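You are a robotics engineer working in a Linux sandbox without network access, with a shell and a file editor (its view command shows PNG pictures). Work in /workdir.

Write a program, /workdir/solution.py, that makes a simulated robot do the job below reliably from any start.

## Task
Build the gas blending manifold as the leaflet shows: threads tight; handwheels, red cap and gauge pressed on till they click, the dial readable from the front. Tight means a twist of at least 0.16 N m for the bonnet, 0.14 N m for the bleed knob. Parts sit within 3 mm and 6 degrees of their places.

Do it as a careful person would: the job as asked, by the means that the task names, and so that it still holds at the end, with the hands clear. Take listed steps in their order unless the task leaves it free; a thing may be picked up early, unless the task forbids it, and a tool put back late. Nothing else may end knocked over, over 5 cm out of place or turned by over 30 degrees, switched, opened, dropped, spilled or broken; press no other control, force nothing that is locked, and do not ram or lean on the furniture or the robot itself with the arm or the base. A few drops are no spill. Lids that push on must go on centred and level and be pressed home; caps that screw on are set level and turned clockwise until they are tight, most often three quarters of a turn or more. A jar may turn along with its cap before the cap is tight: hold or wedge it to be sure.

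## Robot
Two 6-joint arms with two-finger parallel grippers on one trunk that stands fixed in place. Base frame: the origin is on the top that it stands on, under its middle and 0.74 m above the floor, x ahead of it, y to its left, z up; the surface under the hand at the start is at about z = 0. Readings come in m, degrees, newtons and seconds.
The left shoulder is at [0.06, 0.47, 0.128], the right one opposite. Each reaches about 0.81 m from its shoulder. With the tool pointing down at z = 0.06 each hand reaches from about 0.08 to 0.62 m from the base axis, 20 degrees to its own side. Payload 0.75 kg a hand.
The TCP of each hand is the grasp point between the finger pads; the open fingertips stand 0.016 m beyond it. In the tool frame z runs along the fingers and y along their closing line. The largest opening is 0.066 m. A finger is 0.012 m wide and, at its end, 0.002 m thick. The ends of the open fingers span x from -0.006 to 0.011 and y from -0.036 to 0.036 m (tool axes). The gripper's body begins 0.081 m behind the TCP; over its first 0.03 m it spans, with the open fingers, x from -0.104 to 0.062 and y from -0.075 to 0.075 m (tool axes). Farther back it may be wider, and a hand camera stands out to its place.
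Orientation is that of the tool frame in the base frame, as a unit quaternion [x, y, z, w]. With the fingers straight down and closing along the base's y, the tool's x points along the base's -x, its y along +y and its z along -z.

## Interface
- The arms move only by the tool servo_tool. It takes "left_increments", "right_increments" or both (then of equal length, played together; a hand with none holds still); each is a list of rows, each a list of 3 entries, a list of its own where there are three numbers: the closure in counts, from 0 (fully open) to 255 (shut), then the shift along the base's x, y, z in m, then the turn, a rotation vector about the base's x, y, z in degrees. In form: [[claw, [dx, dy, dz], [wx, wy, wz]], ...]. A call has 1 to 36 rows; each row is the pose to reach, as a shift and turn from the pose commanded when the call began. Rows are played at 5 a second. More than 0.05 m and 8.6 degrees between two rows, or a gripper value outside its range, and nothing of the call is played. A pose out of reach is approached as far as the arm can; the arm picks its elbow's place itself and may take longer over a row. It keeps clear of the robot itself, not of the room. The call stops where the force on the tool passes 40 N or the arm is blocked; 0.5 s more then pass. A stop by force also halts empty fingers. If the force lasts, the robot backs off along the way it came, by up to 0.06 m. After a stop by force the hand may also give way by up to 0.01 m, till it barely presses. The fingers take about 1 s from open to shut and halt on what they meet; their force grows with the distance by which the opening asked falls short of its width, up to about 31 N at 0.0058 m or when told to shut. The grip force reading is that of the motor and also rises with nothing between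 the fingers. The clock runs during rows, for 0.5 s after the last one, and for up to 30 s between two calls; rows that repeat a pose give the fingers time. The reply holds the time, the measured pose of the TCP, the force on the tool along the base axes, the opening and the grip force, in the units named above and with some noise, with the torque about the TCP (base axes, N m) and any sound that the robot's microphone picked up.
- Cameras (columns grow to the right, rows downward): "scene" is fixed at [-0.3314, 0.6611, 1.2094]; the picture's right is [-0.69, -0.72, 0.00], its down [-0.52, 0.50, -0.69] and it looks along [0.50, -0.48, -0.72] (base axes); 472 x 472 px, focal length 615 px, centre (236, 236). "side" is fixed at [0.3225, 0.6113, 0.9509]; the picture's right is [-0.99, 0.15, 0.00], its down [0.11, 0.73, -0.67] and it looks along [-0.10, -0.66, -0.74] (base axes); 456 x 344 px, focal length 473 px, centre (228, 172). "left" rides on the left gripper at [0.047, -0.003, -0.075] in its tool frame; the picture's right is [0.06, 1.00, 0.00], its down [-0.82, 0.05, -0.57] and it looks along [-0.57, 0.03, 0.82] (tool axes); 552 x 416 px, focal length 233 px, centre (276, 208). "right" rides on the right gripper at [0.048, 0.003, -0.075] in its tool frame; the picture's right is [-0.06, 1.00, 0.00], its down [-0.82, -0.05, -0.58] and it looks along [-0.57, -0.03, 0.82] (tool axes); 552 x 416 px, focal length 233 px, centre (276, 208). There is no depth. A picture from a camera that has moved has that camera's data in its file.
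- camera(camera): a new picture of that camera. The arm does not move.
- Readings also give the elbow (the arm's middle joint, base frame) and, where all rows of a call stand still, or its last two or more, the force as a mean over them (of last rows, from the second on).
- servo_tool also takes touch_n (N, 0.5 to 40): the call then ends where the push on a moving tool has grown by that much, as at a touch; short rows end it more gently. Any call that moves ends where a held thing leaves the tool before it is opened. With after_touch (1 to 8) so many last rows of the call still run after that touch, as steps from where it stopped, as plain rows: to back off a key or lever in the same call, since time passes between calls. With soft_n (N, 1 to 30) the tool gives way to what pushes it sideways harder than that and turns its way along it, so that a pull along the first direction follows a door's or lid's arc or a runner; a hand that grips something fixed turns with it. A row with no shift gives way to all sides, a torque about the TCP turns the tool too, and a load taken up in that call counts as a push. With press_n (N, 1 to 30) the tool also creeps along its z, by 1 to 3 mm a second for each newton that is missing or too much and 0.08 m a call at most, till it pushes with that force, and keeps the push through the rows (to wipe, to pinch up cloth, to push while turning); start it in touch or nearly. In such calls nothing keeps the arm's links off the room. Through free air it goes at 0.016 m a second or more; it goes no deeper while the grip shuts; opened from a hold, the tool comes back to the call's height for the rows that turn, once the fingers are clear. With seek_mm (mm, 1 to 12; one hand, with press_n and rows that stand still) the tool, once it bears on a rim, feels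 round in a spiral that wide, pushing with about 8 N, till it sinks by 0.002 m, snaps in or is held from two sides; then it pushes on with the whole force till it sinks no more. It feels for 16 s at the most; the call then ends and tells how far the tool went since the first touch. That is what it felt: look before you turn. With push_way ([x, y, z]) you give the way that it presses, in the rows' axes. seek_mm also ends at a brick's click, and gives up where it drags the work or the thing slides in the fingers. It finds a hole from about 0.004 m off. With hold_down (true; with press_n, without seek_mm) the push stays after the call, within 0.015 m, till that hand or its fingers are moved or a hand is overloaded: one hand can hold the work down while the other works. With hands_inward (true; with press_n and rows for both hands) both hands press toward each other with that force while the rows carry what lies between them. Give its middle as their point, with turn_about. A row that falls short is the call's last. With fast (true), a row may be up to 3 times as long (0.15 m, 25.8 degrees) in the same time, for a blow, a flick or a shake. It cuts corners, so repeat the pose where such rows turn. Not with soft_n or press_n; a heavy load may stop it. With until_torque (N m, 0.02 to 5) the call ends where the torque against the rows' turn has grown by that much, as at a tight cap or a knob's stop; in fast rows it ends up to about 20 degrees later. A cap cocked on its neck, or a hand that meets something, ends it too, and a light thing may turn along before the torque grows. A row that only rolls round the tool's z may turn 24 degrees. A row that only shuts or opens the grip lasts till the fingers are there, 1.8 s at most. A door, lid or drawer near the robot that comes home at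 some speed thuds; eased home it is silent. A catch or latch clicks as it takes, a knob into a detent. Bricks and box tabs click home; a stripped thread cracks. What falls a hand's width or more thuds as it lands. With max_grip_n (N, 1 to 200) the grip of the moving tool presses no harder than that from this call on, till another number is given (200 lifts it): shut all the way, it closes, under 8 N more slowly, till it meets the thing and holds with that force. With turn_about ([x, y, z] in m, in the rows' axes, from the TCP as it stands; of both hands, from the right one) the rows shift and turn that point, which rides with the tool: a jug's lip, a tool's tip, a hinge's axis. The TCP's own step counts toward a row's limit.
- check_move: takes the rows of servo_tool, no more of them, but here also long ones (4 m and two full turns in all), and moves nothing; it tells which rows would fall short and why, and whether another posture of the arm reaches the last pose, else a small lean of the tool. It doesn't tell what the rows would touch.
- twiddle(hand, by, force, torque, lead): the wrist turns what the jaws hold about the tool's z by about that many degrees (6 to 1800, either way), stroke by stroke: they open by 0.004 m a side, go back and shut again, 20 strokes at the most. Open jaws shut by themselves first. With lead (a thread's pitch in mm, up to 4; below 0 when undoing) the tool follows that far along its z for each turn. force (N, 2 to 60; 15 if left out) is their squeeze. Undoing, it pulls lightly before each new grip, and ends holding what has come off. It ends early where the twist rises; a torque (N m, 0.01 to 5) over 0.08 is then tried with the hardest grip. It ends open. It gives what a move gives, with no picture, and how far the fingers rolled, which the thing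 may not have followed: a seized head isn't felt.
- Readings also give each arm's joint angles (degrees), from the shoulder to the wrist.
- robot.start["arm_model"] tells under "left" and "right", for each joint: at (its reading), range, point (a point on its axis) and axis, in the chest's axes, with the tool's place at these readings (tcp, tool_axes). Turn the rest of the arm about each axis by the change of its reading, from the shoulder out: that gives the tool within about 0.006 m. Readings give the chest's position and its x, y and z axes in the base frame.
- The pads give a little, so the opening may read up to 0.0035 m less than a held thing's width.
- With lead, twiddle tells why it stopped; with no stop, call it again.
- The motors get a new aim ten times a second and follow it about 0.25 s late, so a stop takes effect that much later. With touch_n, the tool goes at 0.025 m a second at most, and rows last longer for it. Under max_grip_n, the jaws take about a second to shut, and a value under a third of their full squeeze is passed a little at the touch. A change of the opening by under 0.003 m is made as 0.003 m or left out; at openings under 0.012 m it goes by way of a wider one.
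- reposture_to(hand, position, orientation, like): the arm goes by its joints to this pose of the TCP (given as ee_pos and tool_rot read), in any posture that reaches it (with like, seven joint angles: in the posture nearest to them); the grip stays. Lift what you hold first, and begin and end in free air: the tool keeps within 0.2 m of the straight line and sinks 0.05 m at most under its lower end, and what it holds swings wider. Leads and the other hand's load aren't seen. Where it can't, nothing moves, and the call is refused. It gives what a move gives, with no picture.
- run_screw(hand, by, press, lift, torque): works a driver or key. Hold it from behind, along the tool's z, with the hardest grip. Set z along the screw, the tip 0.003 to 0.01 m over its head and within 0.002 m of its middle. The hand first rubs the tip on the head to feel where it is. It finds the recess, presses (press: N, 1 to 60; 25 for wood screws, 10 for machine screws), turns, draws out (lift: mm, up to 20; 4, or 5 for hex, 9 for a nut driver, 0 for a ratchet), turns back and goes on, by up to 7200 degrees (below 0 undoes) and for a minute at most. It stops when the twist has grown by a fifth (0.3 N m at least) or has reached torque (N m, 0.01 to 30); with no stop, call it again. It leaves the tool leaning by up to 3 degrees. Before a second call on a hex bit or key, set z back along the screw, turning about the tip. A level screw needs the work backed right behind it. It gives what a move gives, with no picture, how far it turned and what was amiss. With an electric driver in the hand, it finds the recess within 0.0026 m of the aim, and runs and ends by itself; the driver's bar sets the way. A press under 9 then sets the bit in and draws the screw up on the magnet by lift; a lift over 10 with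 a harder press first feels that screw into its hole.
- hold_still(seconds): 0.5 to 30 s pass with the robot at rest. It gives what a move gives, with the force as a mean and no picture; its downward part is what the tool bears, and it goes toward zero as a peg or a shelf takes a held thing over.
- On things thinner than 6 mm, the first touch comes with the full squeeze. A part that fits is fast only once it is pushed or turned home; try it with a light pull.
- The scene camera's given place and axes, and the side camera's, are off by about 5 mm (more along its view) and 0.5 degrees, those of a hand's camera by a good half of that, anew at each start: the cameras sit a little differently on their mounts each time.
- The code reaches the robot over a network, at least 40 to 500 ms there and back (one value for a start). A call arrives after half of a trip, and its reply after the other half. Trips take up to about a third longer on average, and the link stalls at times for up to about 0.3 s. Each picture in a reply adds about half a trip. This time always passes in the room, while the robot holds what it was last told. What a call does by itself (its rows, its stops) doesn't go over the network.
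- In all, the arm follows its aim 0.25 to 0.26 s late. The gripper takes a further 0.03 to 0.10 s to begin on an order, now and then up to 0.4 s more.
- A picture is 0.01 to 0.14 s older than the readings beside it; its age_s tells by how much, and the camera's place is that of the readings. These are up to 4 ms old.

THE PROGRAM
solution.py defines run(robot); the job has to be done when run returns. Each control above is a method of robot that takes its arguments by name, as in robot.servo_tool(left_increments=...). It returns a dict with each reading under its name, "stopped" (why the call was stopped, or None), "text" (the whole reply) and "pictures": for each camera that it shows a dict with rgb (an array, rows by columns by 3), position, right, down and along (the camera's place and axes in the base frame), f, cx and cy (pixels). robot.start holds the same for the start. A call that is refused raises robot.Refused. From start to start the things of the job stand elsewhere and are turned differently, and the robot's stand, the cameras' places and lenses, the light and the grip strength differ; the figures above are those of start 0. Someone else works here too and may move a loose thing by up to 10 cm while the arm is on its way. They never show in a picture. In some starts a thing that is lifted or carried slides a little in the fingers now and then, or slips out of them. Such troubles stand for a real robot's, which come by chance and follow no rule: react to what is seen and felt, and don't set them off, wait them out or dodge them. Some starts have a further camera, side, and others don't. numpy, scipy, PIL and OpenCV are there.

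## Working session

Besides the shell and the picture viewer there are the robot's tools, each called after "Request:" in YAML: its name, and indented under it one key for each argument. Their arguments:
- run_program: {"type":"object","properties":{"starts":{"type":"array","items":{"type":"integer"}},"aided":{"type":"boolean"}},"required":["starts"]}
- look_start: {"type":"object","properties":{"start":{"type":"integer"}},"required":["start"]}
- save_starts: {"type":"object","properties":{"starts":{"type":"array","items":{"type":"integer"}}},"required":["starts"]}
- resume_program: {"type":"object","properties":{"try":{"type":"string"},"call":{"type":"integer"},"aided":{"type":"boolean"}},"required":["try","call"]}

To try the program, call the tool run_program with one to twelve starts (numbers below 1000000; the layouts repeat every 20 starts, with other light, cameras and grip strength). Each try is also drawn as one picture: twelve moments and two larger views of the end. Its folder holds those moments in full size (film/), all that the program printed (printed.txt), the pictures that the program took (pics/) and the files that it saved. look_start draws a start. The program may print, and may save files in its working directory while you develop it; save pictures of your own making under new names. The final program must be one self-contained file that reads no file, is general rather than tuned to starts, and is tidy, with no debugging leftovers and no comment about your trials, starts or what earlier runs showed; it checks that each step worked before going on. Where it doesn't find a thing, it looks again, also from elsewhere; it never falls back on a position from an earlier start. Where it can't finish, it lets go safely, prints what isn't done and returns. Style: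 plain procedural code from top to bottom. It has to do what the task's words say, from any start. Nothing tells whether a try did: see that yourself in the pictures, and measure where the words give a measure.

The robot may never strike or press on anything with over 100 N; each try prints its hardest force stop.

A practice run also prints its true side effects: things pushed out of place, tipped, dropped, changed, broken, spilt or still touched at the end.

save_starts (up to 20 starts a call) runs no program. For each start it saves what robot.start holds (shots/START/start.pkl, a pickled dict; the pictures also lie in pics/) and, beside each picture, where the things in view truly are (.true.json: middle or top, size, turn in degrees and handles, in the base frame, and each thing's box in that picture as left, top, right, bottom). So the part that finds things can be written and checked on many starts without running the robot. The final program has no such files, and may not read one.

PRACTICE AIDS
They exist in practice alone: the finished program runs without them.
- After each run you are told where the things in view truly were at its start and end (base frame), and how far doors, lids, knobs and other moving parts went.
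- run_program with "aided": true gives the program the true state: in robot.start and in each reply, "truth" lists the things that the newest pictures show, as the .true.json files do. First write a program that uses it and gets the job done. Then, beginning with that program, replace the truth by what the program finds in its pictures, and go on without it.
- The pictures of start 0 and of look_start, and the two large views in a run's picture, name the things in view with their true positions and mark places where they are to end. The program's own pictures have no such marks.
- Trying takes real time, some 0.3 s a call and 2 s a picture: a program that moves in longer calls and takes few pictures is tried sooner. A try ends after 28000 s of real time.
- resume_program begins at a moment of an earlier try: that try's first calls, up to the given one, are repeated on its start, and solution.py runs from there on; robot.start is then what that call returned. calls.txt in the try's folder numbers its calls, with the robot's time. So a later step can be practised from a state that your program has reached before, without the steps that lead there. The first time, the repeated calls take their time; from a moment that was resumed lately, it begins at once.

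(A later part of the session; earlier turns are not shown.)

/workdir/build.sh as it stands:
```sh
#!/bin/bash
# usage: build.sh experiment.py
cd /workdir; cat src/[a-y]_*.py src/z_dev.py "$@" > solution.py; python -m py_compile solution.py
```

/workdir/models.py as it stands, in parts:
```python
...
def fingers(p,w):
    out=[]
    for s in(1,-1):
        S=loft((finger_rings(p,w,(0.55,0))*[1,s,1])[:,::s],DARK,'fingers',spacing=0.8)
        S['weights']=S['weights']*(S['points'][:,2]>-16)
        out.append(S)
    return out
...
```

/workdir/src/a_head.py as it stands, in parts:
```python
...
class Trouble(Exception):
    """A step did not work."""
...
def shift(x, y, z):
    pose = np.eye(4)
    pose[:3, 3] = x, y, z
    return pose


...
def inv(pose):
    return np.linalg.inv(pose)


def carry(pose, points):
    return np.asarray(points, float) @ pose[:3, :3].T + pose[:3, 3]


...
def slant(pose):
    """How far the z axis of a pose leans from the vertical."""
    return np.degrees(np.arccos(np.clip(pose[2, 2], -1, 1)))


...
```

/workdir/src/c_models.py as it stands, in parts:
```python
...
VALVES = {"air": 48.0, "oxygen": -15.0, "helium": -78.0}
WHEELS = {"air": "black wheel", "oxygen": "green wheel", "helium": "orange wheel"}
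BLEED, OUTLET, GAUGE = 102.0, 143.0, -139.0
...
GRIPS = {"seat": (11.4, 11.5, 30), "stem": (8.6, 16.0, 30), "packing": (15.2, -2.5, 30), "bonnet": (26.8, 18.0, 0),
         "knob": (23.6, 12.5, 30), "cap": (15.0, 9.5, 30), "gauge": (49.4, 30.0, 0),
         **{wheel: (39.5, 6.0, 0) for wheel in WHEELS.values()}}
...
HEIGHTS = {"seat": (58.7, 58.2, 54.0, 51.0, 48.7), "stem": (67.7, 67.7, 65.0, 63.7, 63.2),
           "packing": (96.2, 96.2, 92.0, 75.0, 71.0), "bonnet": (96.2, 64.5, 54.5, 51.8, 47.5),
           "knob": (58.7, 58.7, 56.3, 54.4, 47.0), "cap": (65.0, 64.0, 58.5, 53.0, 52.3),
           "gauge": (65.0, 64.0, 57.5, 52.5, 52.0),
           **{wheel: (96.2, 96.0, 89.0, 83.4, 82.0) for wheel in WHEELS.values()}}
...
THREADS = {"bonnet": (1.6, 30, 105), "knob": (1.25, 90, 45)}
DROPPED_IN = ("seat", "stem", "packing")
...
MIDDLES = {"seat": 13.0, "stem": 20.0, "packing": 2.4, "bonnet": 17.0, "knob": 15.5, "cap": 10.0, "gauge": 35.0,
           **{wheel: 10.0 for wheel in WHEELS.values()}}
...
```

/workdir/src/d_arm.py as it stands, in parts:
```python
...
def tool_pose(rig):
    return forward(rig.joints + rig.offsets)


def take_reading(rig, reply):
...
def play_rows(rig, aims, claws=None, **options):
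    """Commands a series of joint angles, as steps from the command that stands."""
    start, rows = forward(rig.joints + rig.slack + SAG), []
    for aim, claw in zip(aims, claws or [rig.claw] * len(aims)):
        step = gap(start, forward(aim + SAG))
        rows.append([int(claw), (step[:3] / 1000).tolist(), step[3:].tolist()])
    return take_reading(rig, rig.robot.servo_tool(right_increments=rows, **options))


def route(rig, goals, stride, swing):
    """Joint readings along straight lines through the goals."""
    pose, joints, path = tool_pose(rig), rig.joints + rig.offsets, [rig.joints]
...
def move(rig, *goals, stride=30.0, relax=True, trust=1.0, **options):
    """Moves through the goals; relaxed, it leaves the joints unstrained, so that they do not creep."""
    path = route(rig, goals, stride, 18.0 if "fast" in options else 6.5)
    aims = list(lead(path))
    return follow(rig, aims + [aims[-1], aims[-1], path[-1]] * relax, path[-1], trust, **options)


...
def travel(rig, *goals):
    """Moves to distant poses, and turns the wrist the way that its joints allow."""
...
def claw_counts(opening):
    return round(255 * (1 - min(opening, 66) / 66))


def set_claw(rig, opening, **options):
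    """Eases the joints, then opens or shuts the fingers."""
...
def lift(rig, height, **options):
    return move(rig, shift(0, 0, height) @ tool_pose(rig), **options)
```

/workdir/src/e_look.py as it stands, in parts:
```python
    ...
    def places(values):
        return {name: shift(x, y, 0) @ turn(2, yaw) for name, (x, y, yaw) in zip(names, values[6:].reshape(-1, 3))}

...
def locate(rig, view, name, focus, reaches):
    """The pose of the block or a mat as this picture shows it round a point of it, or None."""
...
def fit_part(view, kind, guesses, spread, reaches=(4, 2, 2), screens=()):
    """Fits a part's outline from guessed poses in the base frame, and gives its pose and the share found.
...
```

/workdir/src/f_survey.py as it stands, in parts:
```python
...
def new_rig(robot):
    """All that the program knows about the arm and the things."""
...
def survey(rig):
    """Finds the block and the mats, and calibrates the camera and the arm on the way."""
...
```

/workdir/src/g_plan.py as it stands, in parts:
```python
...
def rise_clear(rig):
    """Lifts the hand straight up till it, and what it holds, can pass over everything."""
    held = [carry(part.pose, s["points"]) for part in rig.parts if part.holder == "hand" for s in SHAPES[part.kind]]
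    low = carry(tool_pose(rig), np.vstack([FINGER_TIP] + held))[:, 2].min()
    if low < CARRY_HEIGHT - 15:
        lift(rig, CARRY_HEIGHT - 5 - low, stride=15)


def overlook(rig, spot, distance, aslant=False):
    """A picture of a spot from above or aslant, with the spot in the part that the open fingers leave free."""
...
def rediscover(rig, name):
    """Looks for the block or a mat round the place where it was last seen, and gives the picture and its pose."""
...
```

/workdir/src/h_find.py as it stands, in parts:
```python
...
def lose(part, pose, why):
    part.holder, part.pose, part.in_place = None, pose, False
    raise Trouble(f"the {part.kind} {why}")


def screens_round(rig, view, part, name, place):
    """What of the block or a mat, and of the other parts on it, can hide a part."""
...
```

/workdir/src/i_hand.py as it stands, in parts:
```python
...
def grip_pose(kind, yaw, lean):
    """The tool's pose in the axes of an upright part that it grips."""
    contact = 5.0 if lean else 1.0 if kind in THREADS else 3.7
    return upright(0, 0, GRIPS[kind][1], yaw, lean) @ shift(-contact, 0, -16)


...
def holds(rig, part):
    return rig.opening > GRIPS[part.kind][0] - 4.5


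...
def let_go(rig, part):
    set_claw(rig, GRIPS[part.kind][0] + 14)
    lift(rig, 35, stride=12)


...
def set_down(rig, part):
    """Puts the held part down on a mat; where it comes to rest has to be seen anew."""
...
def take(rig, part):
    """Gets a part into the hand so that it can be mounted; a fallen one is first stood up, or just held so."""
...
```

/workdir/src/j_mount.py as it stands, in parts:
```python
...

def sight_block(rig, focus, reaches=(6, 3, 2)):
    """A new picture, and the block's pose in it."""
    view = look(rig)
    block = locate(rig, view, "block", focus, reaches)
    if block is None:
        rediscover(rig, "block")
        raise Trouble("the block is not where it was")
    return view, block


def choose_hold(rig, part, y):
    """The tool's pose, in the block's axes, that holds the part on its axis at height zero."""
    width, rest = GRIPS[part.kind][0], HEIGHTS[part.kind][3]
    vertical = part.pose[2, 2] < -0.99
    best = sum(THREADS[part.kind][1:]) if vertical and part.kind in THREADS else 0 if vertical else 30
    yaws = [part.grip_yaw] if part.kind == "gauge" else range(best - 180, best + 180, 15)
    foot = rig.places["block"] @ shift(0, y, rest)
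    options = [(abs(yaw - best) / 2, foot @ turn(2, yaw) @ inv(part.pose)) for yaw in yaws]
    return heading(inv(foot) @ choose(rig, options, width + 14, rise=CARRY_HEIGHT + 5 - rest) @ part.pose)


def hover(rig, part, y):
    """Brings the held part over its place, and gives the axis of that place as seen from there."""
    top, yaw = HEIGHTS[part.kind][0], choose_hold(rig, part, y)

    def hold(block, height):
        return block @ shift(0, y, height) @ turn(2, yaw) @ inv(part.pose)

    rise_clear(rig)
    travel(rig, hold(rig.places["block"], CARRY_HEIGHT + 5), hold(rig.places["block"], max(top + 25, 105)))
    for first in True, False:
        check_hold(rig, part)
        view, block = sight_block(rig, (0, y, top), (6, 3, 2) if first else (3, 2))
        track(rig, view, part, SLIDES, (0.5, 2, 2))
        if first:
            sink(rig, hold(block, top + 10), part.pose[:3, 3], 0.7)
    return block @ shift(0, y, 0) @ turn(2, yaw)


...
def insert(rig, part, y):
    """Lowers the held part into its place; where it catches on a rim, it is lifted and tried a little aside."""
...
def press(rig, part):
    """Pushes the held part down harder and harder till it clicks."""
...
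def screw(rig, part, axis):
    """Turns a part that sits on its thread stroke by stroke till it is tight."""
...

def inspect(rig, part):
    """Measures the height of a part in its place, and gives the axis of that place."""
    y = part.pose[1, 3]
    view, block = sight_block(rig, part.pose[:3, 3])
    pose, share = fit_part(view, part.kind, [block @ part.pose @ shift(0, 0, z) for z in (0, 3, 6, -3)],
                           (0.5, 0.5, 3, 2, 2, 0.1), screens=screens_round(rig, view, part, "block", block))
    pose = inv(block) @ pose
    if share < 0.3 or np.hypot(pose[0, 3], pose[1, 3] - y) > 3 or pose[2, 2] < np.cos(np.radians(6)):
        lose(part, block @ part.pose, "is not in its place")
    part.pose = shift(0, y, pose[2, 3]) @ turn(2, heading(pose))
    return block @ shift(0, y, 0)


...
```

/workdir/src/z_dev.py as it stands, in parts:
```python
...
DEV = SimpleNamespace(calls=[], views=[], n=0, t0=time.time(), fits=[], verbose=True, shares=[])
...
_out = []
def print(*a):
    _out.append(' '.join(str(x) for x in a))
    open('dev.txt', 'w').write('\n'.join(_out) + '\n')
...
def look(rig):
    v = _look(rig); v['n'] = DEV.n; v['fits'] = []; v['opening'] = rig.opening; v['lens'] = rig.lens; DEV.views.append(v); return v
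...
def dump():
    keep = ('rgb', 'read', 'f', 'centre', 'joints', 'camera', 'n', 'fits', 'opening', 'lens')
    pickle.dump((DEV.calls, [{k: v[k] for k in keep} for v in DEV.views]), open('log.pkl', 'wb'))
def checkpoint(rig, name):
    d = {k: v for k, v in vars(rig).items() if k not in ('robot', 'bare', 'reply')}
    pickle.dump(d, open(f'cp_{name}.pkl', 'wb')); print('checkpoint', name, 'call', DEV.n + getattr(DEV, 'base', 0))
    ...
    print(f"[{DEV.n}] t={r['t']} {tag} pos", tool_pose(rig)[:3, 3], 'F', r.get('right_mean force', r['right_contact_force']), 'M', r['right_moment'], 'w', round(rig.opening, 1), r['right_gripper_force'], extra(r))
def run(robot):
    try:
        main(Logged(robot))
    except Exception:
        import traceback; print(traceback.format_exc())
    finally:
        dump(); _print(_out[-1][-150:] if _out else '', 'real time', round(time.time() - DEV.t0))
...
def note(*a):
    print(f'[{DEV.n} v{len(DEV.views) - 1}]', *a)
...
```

```bash
cd /workdir && python - <<'EOF'
import re
p='src/j_mount.py'; s=open(p).read()
a=s.index('def sight_block'); b=s.index('def choose_hold')
s=s[:a]+'''def sight_block(rig, view, focus, reaches=(6, 3, 2)):
    """The block's pose in a picture."""
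    block = locate(rig, view, "block", focus, reaches)
    if block is None:
        rediscover(rig, "block")
        raise Trouble("the block is not where it was")
    return block


'''+s[b:]
s=s.replace('''        view, block = sight_block(rig, (0, y, top), (6, 3, 2) if first else (3, 2))
''','''        view = look(rig)
        block = sight_block(rig, view, (0, y, top), (6, 3, 2) if first else (3, 2))
''')
a=s.index('def inspect')
s=s[:a]+'''def measure(rig, view, part):
    """The block's pose in a picture, and the height of a part in its place on it (None if it is not there)."""
    block = sight_block(rig, view, part.pose[:3, 3])
    pose, share = fit_part(view, part.kind, [block @ part.pose @ shift(0, 0, z) for z in (0, 3, 6, -3)],
                           (0.5, 0.5, 3, 2, 2, 0.1), screens=screens_round(rig, view, part, "block", block))
    pose = inv(block) @ pose
    there = share > 0.3 and np.linalg.norm((pose - part.pose)[:2, 3]) < 3 and slant(pose) < 6
    return block, pose[2, 3] if there else None


def inspect(rig, part, limit=np.inf):
    """The height of a part in its place; while it is not seen there below a limit, it looks from other sides."""
    spot = carry(rig.places["block"] @ part.pose, (0, 0, MIDDLES[part.kind]))
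    heights = []
    for side in range(3):
        view = overlook(rig, spot, 150, aslant=side == 1) if side else look(rig)
        heights += [height for height in measure(rig, view, part)[1:] if height is not None]
        if heights and heights[-1] < limit:
            break
    if not heights:
        lose(part, rig.places["block"] @ part.pose, "is not in its place")
    return min(heights)


def reach_for_thread(rig, part):
    """Brings the open fingers, pointing down, round a part that sits on its thread, and gives its axis."""
    y, grip = part.pose[1, 3], grip_pose(part.kind, THREADS[part.kind][1], 0)
    rig.claw = claw_counts(GRIPS[part.kind][0] + 14)
    rise_clear(rig)
    travel(rig, rig.places["block"] @ part.pose @ shift(0, 0, 50) @ grip)
    for above in 10, 0:
        block, height = measure(rig, look(rig), part)
        if height is not None:
            part.pose = shift(0, y, height)
        elif above:
            part.pose = shift(0, y, inspect(rig, part))
            travel(rig, rig.places["block"] @ part.pose @ shift(0, 0, 50) @ grip)
        move(rig, block @ part.pose @ shift(0, 0, above) @ grip, stride=12)
    return block @ shift(0, y, 0)


def mount(rig, part, y):
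    """Takes a part from wherever it is to its place, makes it fast and checks it."""
    *_, rest, home = HEIGHTS[part.kind]
    pressed, axis = part.kind not in DROPPED_IN and part.kind not in THREADS, None
    if not part.in_place:
        take(rig, part)
        axis = insert(rig, part, y)
        if pressed:
            press(rig, part)
        part.holder, part.in_place = "block", True
        part.pose = shift(0, y, rest if part.kind in THREADS else home)
        if part.kind not in THREADS or tool_pose(rig)[2, 2] > -0.995:
            let_go(rig, part)
            axis = None
    if part.kind in THREADS:
        screw(rig, part, reach_for_thread(rig, part) if axis is None else axis)
        let_go(rig, part)
    limit = np.inf if pressed else home + 2.5
    height = inspect(rig, part, limit)
    if height > limit:
        part.pose, part.in_place = shift(0, y, height), part.kind in THREADS
        raise Trouble(f"the {part.kind} is not down in its place")
    part.pose = shift(0, y, home)
'''
open(p,'w').write(s)

p='src/d_arm.py'; s=open(p).read()
s=s.replace('''    return take_reading(rig, rig.robot.servo_tool(right_increments=rows, **options))
''','''    try:
        return take_reading(rig, rig.robot.servo_tool(right_increments=rows, **options))
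    except rig.robot.Refused as refusal:
        raise Trouble(f"a move was refused ({refusal})") from refusal
''')
open(p,'w').write(s)
EOF
cat > src/k_run.py <<'EOF'


# ---------------------------------------------------------------- the job

STEPS = ([(kind, y, f"{gas} {kind}") for kind in ("seat", "stem", "packing", "bonnet") for gas, y in VALVES.items()]
         + [(WHEELS[gas], y, f"{gas} handwheel") for gas, y in VALVES.items()]
         + [("knob", BLEED, "bleed knob"), ("cap", OUTLET, "red cap"), ("gauge", GAUGE, "gauge")])


def back_off(rig, part):
    """Gets the hand out of the work after a mishap, with the part if it is still in the fingers."""
    if part.holder == "hand" and not holds(rig, part):
        part.holder, part.pose = None, tool_pose(rig)
    if part.holder != "hand":
        set_claw(rig, max(rig.opening, GRIPS[part.kind][0]) + 14)
    rise_clear(rig)


def do_step(rig, kind, y):
    """Mounts one part, and tries again after a mishap."""
    part = next(part for part in rig.parts if part.kind == kind and not part.in_place)
    for attempt in range(8):
        try:
            if attempt:
                back_off(rig, part)
            return mount(rig, part, y)
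        except Trouble as trouble:
            print(f"Mishap: {trouble}.")
            look(rig) #dev
    back_off(rig, part)
    raise Trouble(f"the {kind} could not be mounted")


def withdraw(rig):
    """Puts down what the hand still holds, and takes the hand clear of the work."""
    for part in rig.parts:
        if part.holder == "hand":
            set_down(rig, part)
    rise_clear(rig)
    rig.claw = 0
    lift(rig, 60)


def run(robot):
    rig, to_do = new_rig(robot), list(STEPS)
    try:
        survey(rig)
        checkpoint(rig, 'survey') #dev
        while to_do:
            note('=====', *to_do[0][:2], 't', rig.reply['t']) #dev
            do_step(rig, *to_do[0][:2])
            checkpoint(rig, f'{to_do[0][0]}{to_do[0][1]:.0f}'.replace(' ', '')); dump() #dev
            to_do.pop(0)
    except Trouble as trouble:
        print(f"Giving up: {trouble}.")
    try:
        withdraw(rig)
    except Trouble as trouble:
        print(f"The hand could not be taken clear: {trouble}.")
    print("Not done: " + ", ".join(name for *_, name in to_do) + "." if to_do else "The manifold is built.")
EOF
sed -i 's/^def run(robot):/_run = run\ndef run(robot):/' src/z_dev.py
cat > x11.py <<'EOF'
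def main(robot):
    _run(robot)
    note('END', DEV.calls[-1][2].get('t'), [l[8:50] for l in _out if 'Mishap' in l], 'blocked', sum('BLOCKED' in l for l in _out), _out[-1][:40])
    open('shares.txt', 'w').write(repr(DEV.shares))
EOF
grep -n "sight_block\|inspect(" src/*.py; ./build.sh x11.py; cat x12.py
```

```text
src/j_mount.py:8:def sight_block(rig, view, focus, reaches=(6, 3, 2)):
src/j_mount.py:40:        block = sight_block(rig, view, (0, y, top), (6, 3, 2) if first else (3, 2))
src/j_mount.py:137:    block = sight_block(rig, view, part.pose[:3, 3])
src/j_mount.py:145:def inspect(rig, part, limit=np.inf):
src/j_mount.py:170:            part.pose = shift(0, y, inspect(rig, part))
src/j_mount.py:194:    height = inspect(rig, part, limit)
def main(robot):
    rig = new_rig(robot)
    survey(rig)
    checkpoint(rig, 'survey')
    for kind, y in STEPS[:9] + [('cap',OUTLET)]:
        note('=====', kind, y, 't', rig.reply['t'])
        do_step(rig, kind, y)
        checkpoint(rig, f'{kind}{y:.0f}'.replace(' ', '')); dump()
    note('END', rig.reply['t'], [l for l in _out if 'Trying' in l], 'blocked', sum('BLOCKED' in l for l in _out))
```

```bash
cd /workdir && cat > x13.py <<'EOF'
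def main(robot):
    STEPS[:] = [STEPS[17], STEPS[15], STEPS[16]]
    _run(robot)
    note('END', DEV.calls[-1][2].get('t'), [l[8:50] for l in _out if 'Mishap' in l], 'blocked', sum('BLOCKED' in l for l in _out), _out[-1][:40])
    open('shares.txt', 'w').write(repr(DEV.shares))
EOF
./build.sh x13.py
```

```text
(no output)
```

Request:
run_program:
  starts: [17,19,18,4,11]

```text
start 17: the program ran to its end; ended at 386 s after 212 calls; force stops 0; side effects: none; picture: runs/026_start17/film.png
truly, at the start (base frame, m): manifold block middle [0.301, -0.249, 0.033], turned -90.0 degrees; valve seat middle [0.248, 0.1, 0.017], turned -90.0 degrees; valve stem middle [0.306, 0.1, 0.024], turned -90.0 degrees; stem packing middle [0.366, 0.1, 0.02], turned -90.0 degrees; valve seat middle [0.248, 0.045, 0.017], turned -90.0 degrees; valve stem middle [0.306, 0.045, 0.024], turned -90.0 degrees; stem packing middle [0.366, 0.045, 0.02], turned -90.0 degrees; valve seat middle [0.248, -0.01, 0.017], turned -90.0 degrees; valve stem middle [0.306, -0.01, 0.024], turned -90.0 degrees; stem packing middle [0.366, -0.01, 0.02], turned -90.0 degrees; bonnet middle [0.248, -0.473, 0.025], turned -90.0 degrees; black handwheel middle [0.312, -0.535, 0.018], turned -90.0 degrees; bonnet middle [0.248, -0.535, 0.025], turned -90.0 degrees; green handwheel middle [0.312, -0.597, 0.018], turned -90.0 degrees; bonnet middle [0.248, -0.597, 0.025], turned -90.0 degrees; orange handwheel middle [0.312, -0.473, 0.018], turned -90.0 degrees
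truly, at the end (base frame, m): manifold block middle [0.301, -0.25, 0.033], turned -90.0 degrees; valve seat middle [0.248, 0.1, 0.017], turned -90.0 degrees; valve stem middle [0.306, 0.1, 0.024], turned -90.0 degrees; stem packing middle [0.366, 0.1, 0.02], turned -90.0 degrees; valve seat middle [0.248, 0.045, 0.017], turned -90.0 degrees; valve stem middle [0.306, 0.045, 0.024], turned -90.0 degrees; stem packing middle [0.366, 0.045, 0.02], turned -90.0 degrees; valve seat middle [0.248, -0.01, 0.017], turned -90.0 degrees; valve stem middle [0.306, -0.01, 0.024], turned -90.0 degrees; stem packing middle [0.366, -0.01, 0.02], turned -90.0 degrees; bonnet middle [0.248, -0.473, 0.025], turned -90.0 degrees; black handwheel middle [0.312, -0.535, 0.018], turned -90.0 degrees; bonnet middle [0.248, -0.535, 0.025], turned -90.0 degrees; green handwheel middle [0.312, -0.597, 0.018], turned -90.0 degrees; bonnet middle [0.248, -0.597, 0.025], turned -90.0 degrees; orange handwheel middle [0.312, -0.473, 0.018], turned -90.0 degrees
[212 v31] END 386.4 [] blocked 0 The manifold is built. real time 552

start 19: the program ran to its end; ended at 214 s after 99 calls; force stops 0; side effects: none; picture: runs/026_start19/film.png
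truly, at the start (base frame, m): manifold block middle [0.318, -0.239, 0.033], turned -80.0 degrees; valve seat middle [0.248, 0.1, 0.017], turned -90.0 degrees; valve stem middle [0.306, 0.1, 0.024], turned -90.0 degrees; stem packing middle [0.366, 0.1, 0.02], turned -90.0 degrees; valve seat middle [0.248, 0.045, 0.017], turned -90.0 degrees; valve stem middle [0.306, 0.045, 0.024], turned -90.0 degrees; stem packing middle [0.366, 0.045, 0.02], turned -90.0 degrees; valve seat middle [0.248, -0.01, 0.017], turned -90.0 degrees; valve stem middle [0.306, -0.01, 0.024], turned -90.0 degrees; stem packing middle [0.366, -0.01, 0.02], turned -90.0 degrees; bonnet middle [0.248, -0.473, 0.025], turned -90.0 degrees; black handwheel middle [0.312, -0.535, 0.018], turned -90.0 degrees; bonnet middle [0.248, -0.535, 0.025], turned -90.0 degrees; green handwheel middle [0.312, -0.597, 0.018], turned -90.0 degrees; bonnet middle [0.248, -0.597, 0.025], turned -90.0 degrees; orange handwheel middle [0.312, -0.473, 0.018], turned -90.0 degrees
truly, at the end (base frame, m): manifold block middle [0.318, -0.239, 0.033], turned -80.0 degrees; valve seat middle [0.248, 0.1, 0.017], turned -90.0 degrees; valve stem middle [0.306, 0.1, 0.024], turned -90.0 degrees; stem packing middle [0.366, 0.1, 0.02], turned -90.0 degrees; valve seat middle [0.248, 0.045, 0.017], turned -90.0 degrees; valve stem middle [0.306, 0.045, 0.024], turned -90.0 degrees; stem packing middle [0.366, 0.045, 0.02], turned -90.0 degrees; valve seat middle [0.248, -0.01, 0.017], turned -90.0 degrees; valve stem middle [0.306, -0.01, 0.024], turned -90.0 degrees; stem packing middle [0.366, -0.01, 0.02], turned -90.0 degrees; bonnet middle [0.248, -0.473, 0.025], turned -90.0 degrees; black handwheel middle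 [0.312, -0.535, 0.018], turned -90.0 degrees; bonnet middle [0.248, -0.535, 0.025], turned -90.0 degrees; green handwheel middle [0.312, -0.597, 0.018], turned -90.0 degrees; bonnet middle [0.248, -0.597, 0.025], turned -90.0 degrees; orange handwheel middle [0.312, -0.473, 0.018], turned -90.0 degrees
, 'a pose is out of reach.', 'a pose is out of reach.', 'a pose is out of reach.', 'a pose is out of reach.'] blocked 0 Not done: bleed knob, red cap. real time 338

start 18: the program ran to its end; ended at 379 s after 215 calls; force stops 0; side effects: none; picture: runs/026_start18/film.png
truly, at the start (base frame, m): manifold block middle [0.304, -0.241, 0.033], turned -104.0 degrees; valve seat middle [0.248, 0.1, 0.017], turned -90.0 degrees; valve stem middle [0.306, 0.1, 0.024], turned -90.0 degrees; stem packing middle [0.366, 0.1, 0.02], turned -90.0 degrees; valve seat middle [0.248, 0.045, 0.017], turned -90.0 degrees; valve stem middle [0.306, 0.045, 0.024], turned -90.0 degrees; stem packing middle [0.366, 0.045, 0.02], turned -90.0 degrees; valve seat middle [0.248, -0.01, 0.017], turned -90.0 degrees; valve stem middle [0.306, -0.01, 0.024], turned -90.0 degrees; stem packing middle [0.366, -0.01, 0.02], turned -90.0 degrees; bonnet middle [0.248, -0.473, 0.025], turned -90.0 degrees; black handwheel middle [0.312, -0.535, 0.018], turned -90.0 degrees; bonnet middle [0.248, -0.535, 0.025], turned -90.0 degrees; green handwheel middle [0.312, -0.597, 0.018], turned -90.0 degrees; bonnet middle [0.248, -0.597, 0.025], turned -90.0 degrees; orange handwheel middle [0.312, -0.473, 0.018], turned -90.0 degrees
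truly, at the end (base frame, m): manifold block middle [0.304, -0.241, 0.033], turned -104.0 degrees; valve seat middle [0.248, 0.1, 0.017], turned -90.0 degrees; valve stem middle [0.306, 0.1, 0.024], turned -90.0 degrees; stem packing middle [0.366, 0.1, 0.02], turned -90.0 degrees; valve seat middle [0.248, 0.045, 0.017], turned -90.0 degrees; valve stem middle [0.306, 0.045, 0.024], turned -90.0 degrees; stem packing middle [0.366, 0.045, 0.02], turned -90.0 degrees; valve seat middle [0.248, -0.01, 0.017], turned -90.0 degrees; valve stem middle [0.306, -0.01, 0.024], turned -90.0 degrees; stem packing middle [0.366, -0.01, 0.02], turned -90.0 degrees; bonnet middle [0.248, -0.473, 0.025], turned -90.0 degrees; black handwheel middle [0.312, -0.535, 0.018], turned -90.0 degrees; bonnet middle [0.248, -0.535, 0.025], turned -90.0 degrees; green handwheel middle [0.312, -0.597, 0.018], turned -90.0 degrees; bonnet middle [0.248, -0.597, 0.025], turned -90.0 degrees; orange handwheel middle [0.312, -0.473, 0.018], turned -90.0 degrees
[215 v31] END 378.5 [] blocked 0 The manifold is built. real time 560

start 4: the program ran to its end; ended at 229 s after 100 calls; force stops 0; side effects: none; picture: runs/026_start4/film.png
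truly, at the start (base frame, m): manifold block middle [0.342, -0.249, 0.033], turned -89.0 degrees; valve seat middle [0.248, 0.1, 0.017], turned -90.0 degrees; valve stem middle [0.306, 0.1, 0.024], turned -90.0 degrees; stem packing middle [0.366, 0.1, 0.02], turned -90.0 degrees; valve seat middle [0.248, 0.045, 0.017], turned -90.0 degrees; valve stem middle [0.306, 0.045, 0.024], turned -90.0 degrees; stem packing middle [0.366, 0.045, 0.02], turned -90.0 degrees; valve seat middle [0.248, -0.01, 0.017], turned -90.0 degrees; valve stem middle [0.306, -0.01, 0.024], turned -90.0 degrees; stem packing middle [0.366, -0.01, 0.02], turned -90.0 degrees; bonnet middle [0.248, -0.473, 0.025], turned -90.0 degrees; black handwheel middle [0.312, -0.535, 0.018], turned -90.0 degrees; bonnet middle [0.248, -0.535, 0.025], turned -90.0 degrees; green handwheel middle [0.312, -0.597, 0.018], turned -90.0 degrees; bonnet middle [0.248, -0.597, 0.025], turned -90.0 degrees; orange handwheel middle [0.312, -0.473, 0.018], turned -90.0 degrees
truly, at the end (base frame, m): manifold block middle [0.342, -0.249, 0.033], turned -89.0 degrees; valve seat middle [0.248, 0.1, 0.017], turned -90.0 degrees; valve stem middle [0.306, 0.1, 0.024], turned -90.0 degrees; stem packing middle [0.366, 0.1, 0.02], turned -90.0 degrees; valve seat middle [0.248, 0.045, 0.017], turned -90.0 degrees; valve stem middle [0.306, 0.045, 0.024], turned -90.0 degrees; stem packing middle [0.366, 0.045, 0.02], turned -90.0 degrees; valve seat middle [0.248, -0.01, 0.017], turned -90.0 degrees; valve stem middle [0.306, -0.01, 0.024], turned -90.0 degrees; bonnet middle [0.247, -0.473, 0.025], turned -90.0 degrees; black handwheel middle [0.311, -0.535, 0.018], turned -90.0 degrees; bonnet middle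 [0.247, -0.535, 0.025], turned -90.0 degrees; green handwheel middle [0.311, -0.597, 0.018], turned -90.0 degrees; bonnet middle [0.247, -0.597, 0.025], turned -90.0 degrees; orange handwheel middle [0.311, -0.473, 0.018], turned -90.0 degrees; bleed knob middle [0.395, 0.055, 0.019], turned -87.0 degrees
, 'a pose is out of reach.', 'a pose is out of reach.', 'a pose is out of reach.', 'a pose is out of reach.'] blocked 0 Not done: bleed knob, red cap. real time 345

start 11: the program ran to its end; ended at 387 s after 209 calls; force stops 0; side effects: none; picture: runs/026_start11/film.png
truly, at the start (base frame, m): manifold block middle [0.296, -0.241, 0.033], turned -86.0 degrees; valve seat middle [0.248, 0.1, 0.017], turned -90.0 degrees; valve stem middle [0.306, 0.1, 0.024], turned -90.0 degrees; valve seat middle [0.248, 0.045, 0.017], turned -90.0 degrees; valve stem middle [0.306, 0.045, 0.024], turned -90.0 degrees; stem packing middle [0.366, 0.045, 0.02], turned -90.0 degrees; valve seat middle [0.248, -0.01, 0.017], turned -90.0 degrees; valve stem middle [0.306, -0.01, 0.024], turned -90.0 degrees; stem packing middle [0.366, -0.01, 0.02], turned -90.0 degrees; bonnet middle [0.248, -0.473, 0.025], turned -90.0 degrees; black handwheel middle [0.312, -0.535, 0.018], turned -90.0 degrees; bonnet middle [0.248, -0.535, 0.025], turned -90.0 degrees; green handwheel middle [0.312, -0.597, 0.018], turned -90.0 degrees; bonnet middle [0.248, -0.597, 0.025], turned -90.0 degrees; orange handwheel middle [0.312, -0.473, 0.018], turned -90.0 degrees; bleed knob middle [0.412, 0.08, 0.019], turned -90.0 degrees
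truly, at the end (base frame, m): manifold block middle [0.295, -0.241, 0.033], turned -86.0 degrees; valve seat middle [0.248, 0.1, 0.017], turned -90.0 degrees; valve stem middle [0.306, 0.1, 0.024], turned -90.0 degrees; stem packing middle [0.366, 0.1, 0.02], turned -90.0 degrees; valve seat middle [0.248, 0.045, 0.017], turned -90.0 degrees; valve stem middle [0.306, 0.045, 0.024], turned -90.0 degrees; stem packing middle [0.366, 0.045, 0.02], turned -90.0 degrees; valve seat middle [0.248, -0.01, 0.017], turned -90.0 degrees; valve stem middle [0.306, -0.01, 0.024], turned -90.0 degrees; stem packing middle [0.366, -0.01, 0.02], turned -90.0 degrees; bonnet middle [0.248, -0.473, 0.025], turned -90.0 degrees; black handwheel middle [0.312, -0.535, 0.018], turned -90.0 degrees; bonnet middle [0.248, -0.535, 0.025], turned -90.0 degrees; green handwheel middle [0.312, -0.597, 0.018], turned -90.0 degrees; bonnet middle [0.248, -0.597, 0.025], turned -90.0 degrees; orange handwheel middle [0.312, -0.473, 0.018], turned -90.0 degrees
[209 v31] END 386.7 [] blocked 0 The manifold is built. real time 558
```

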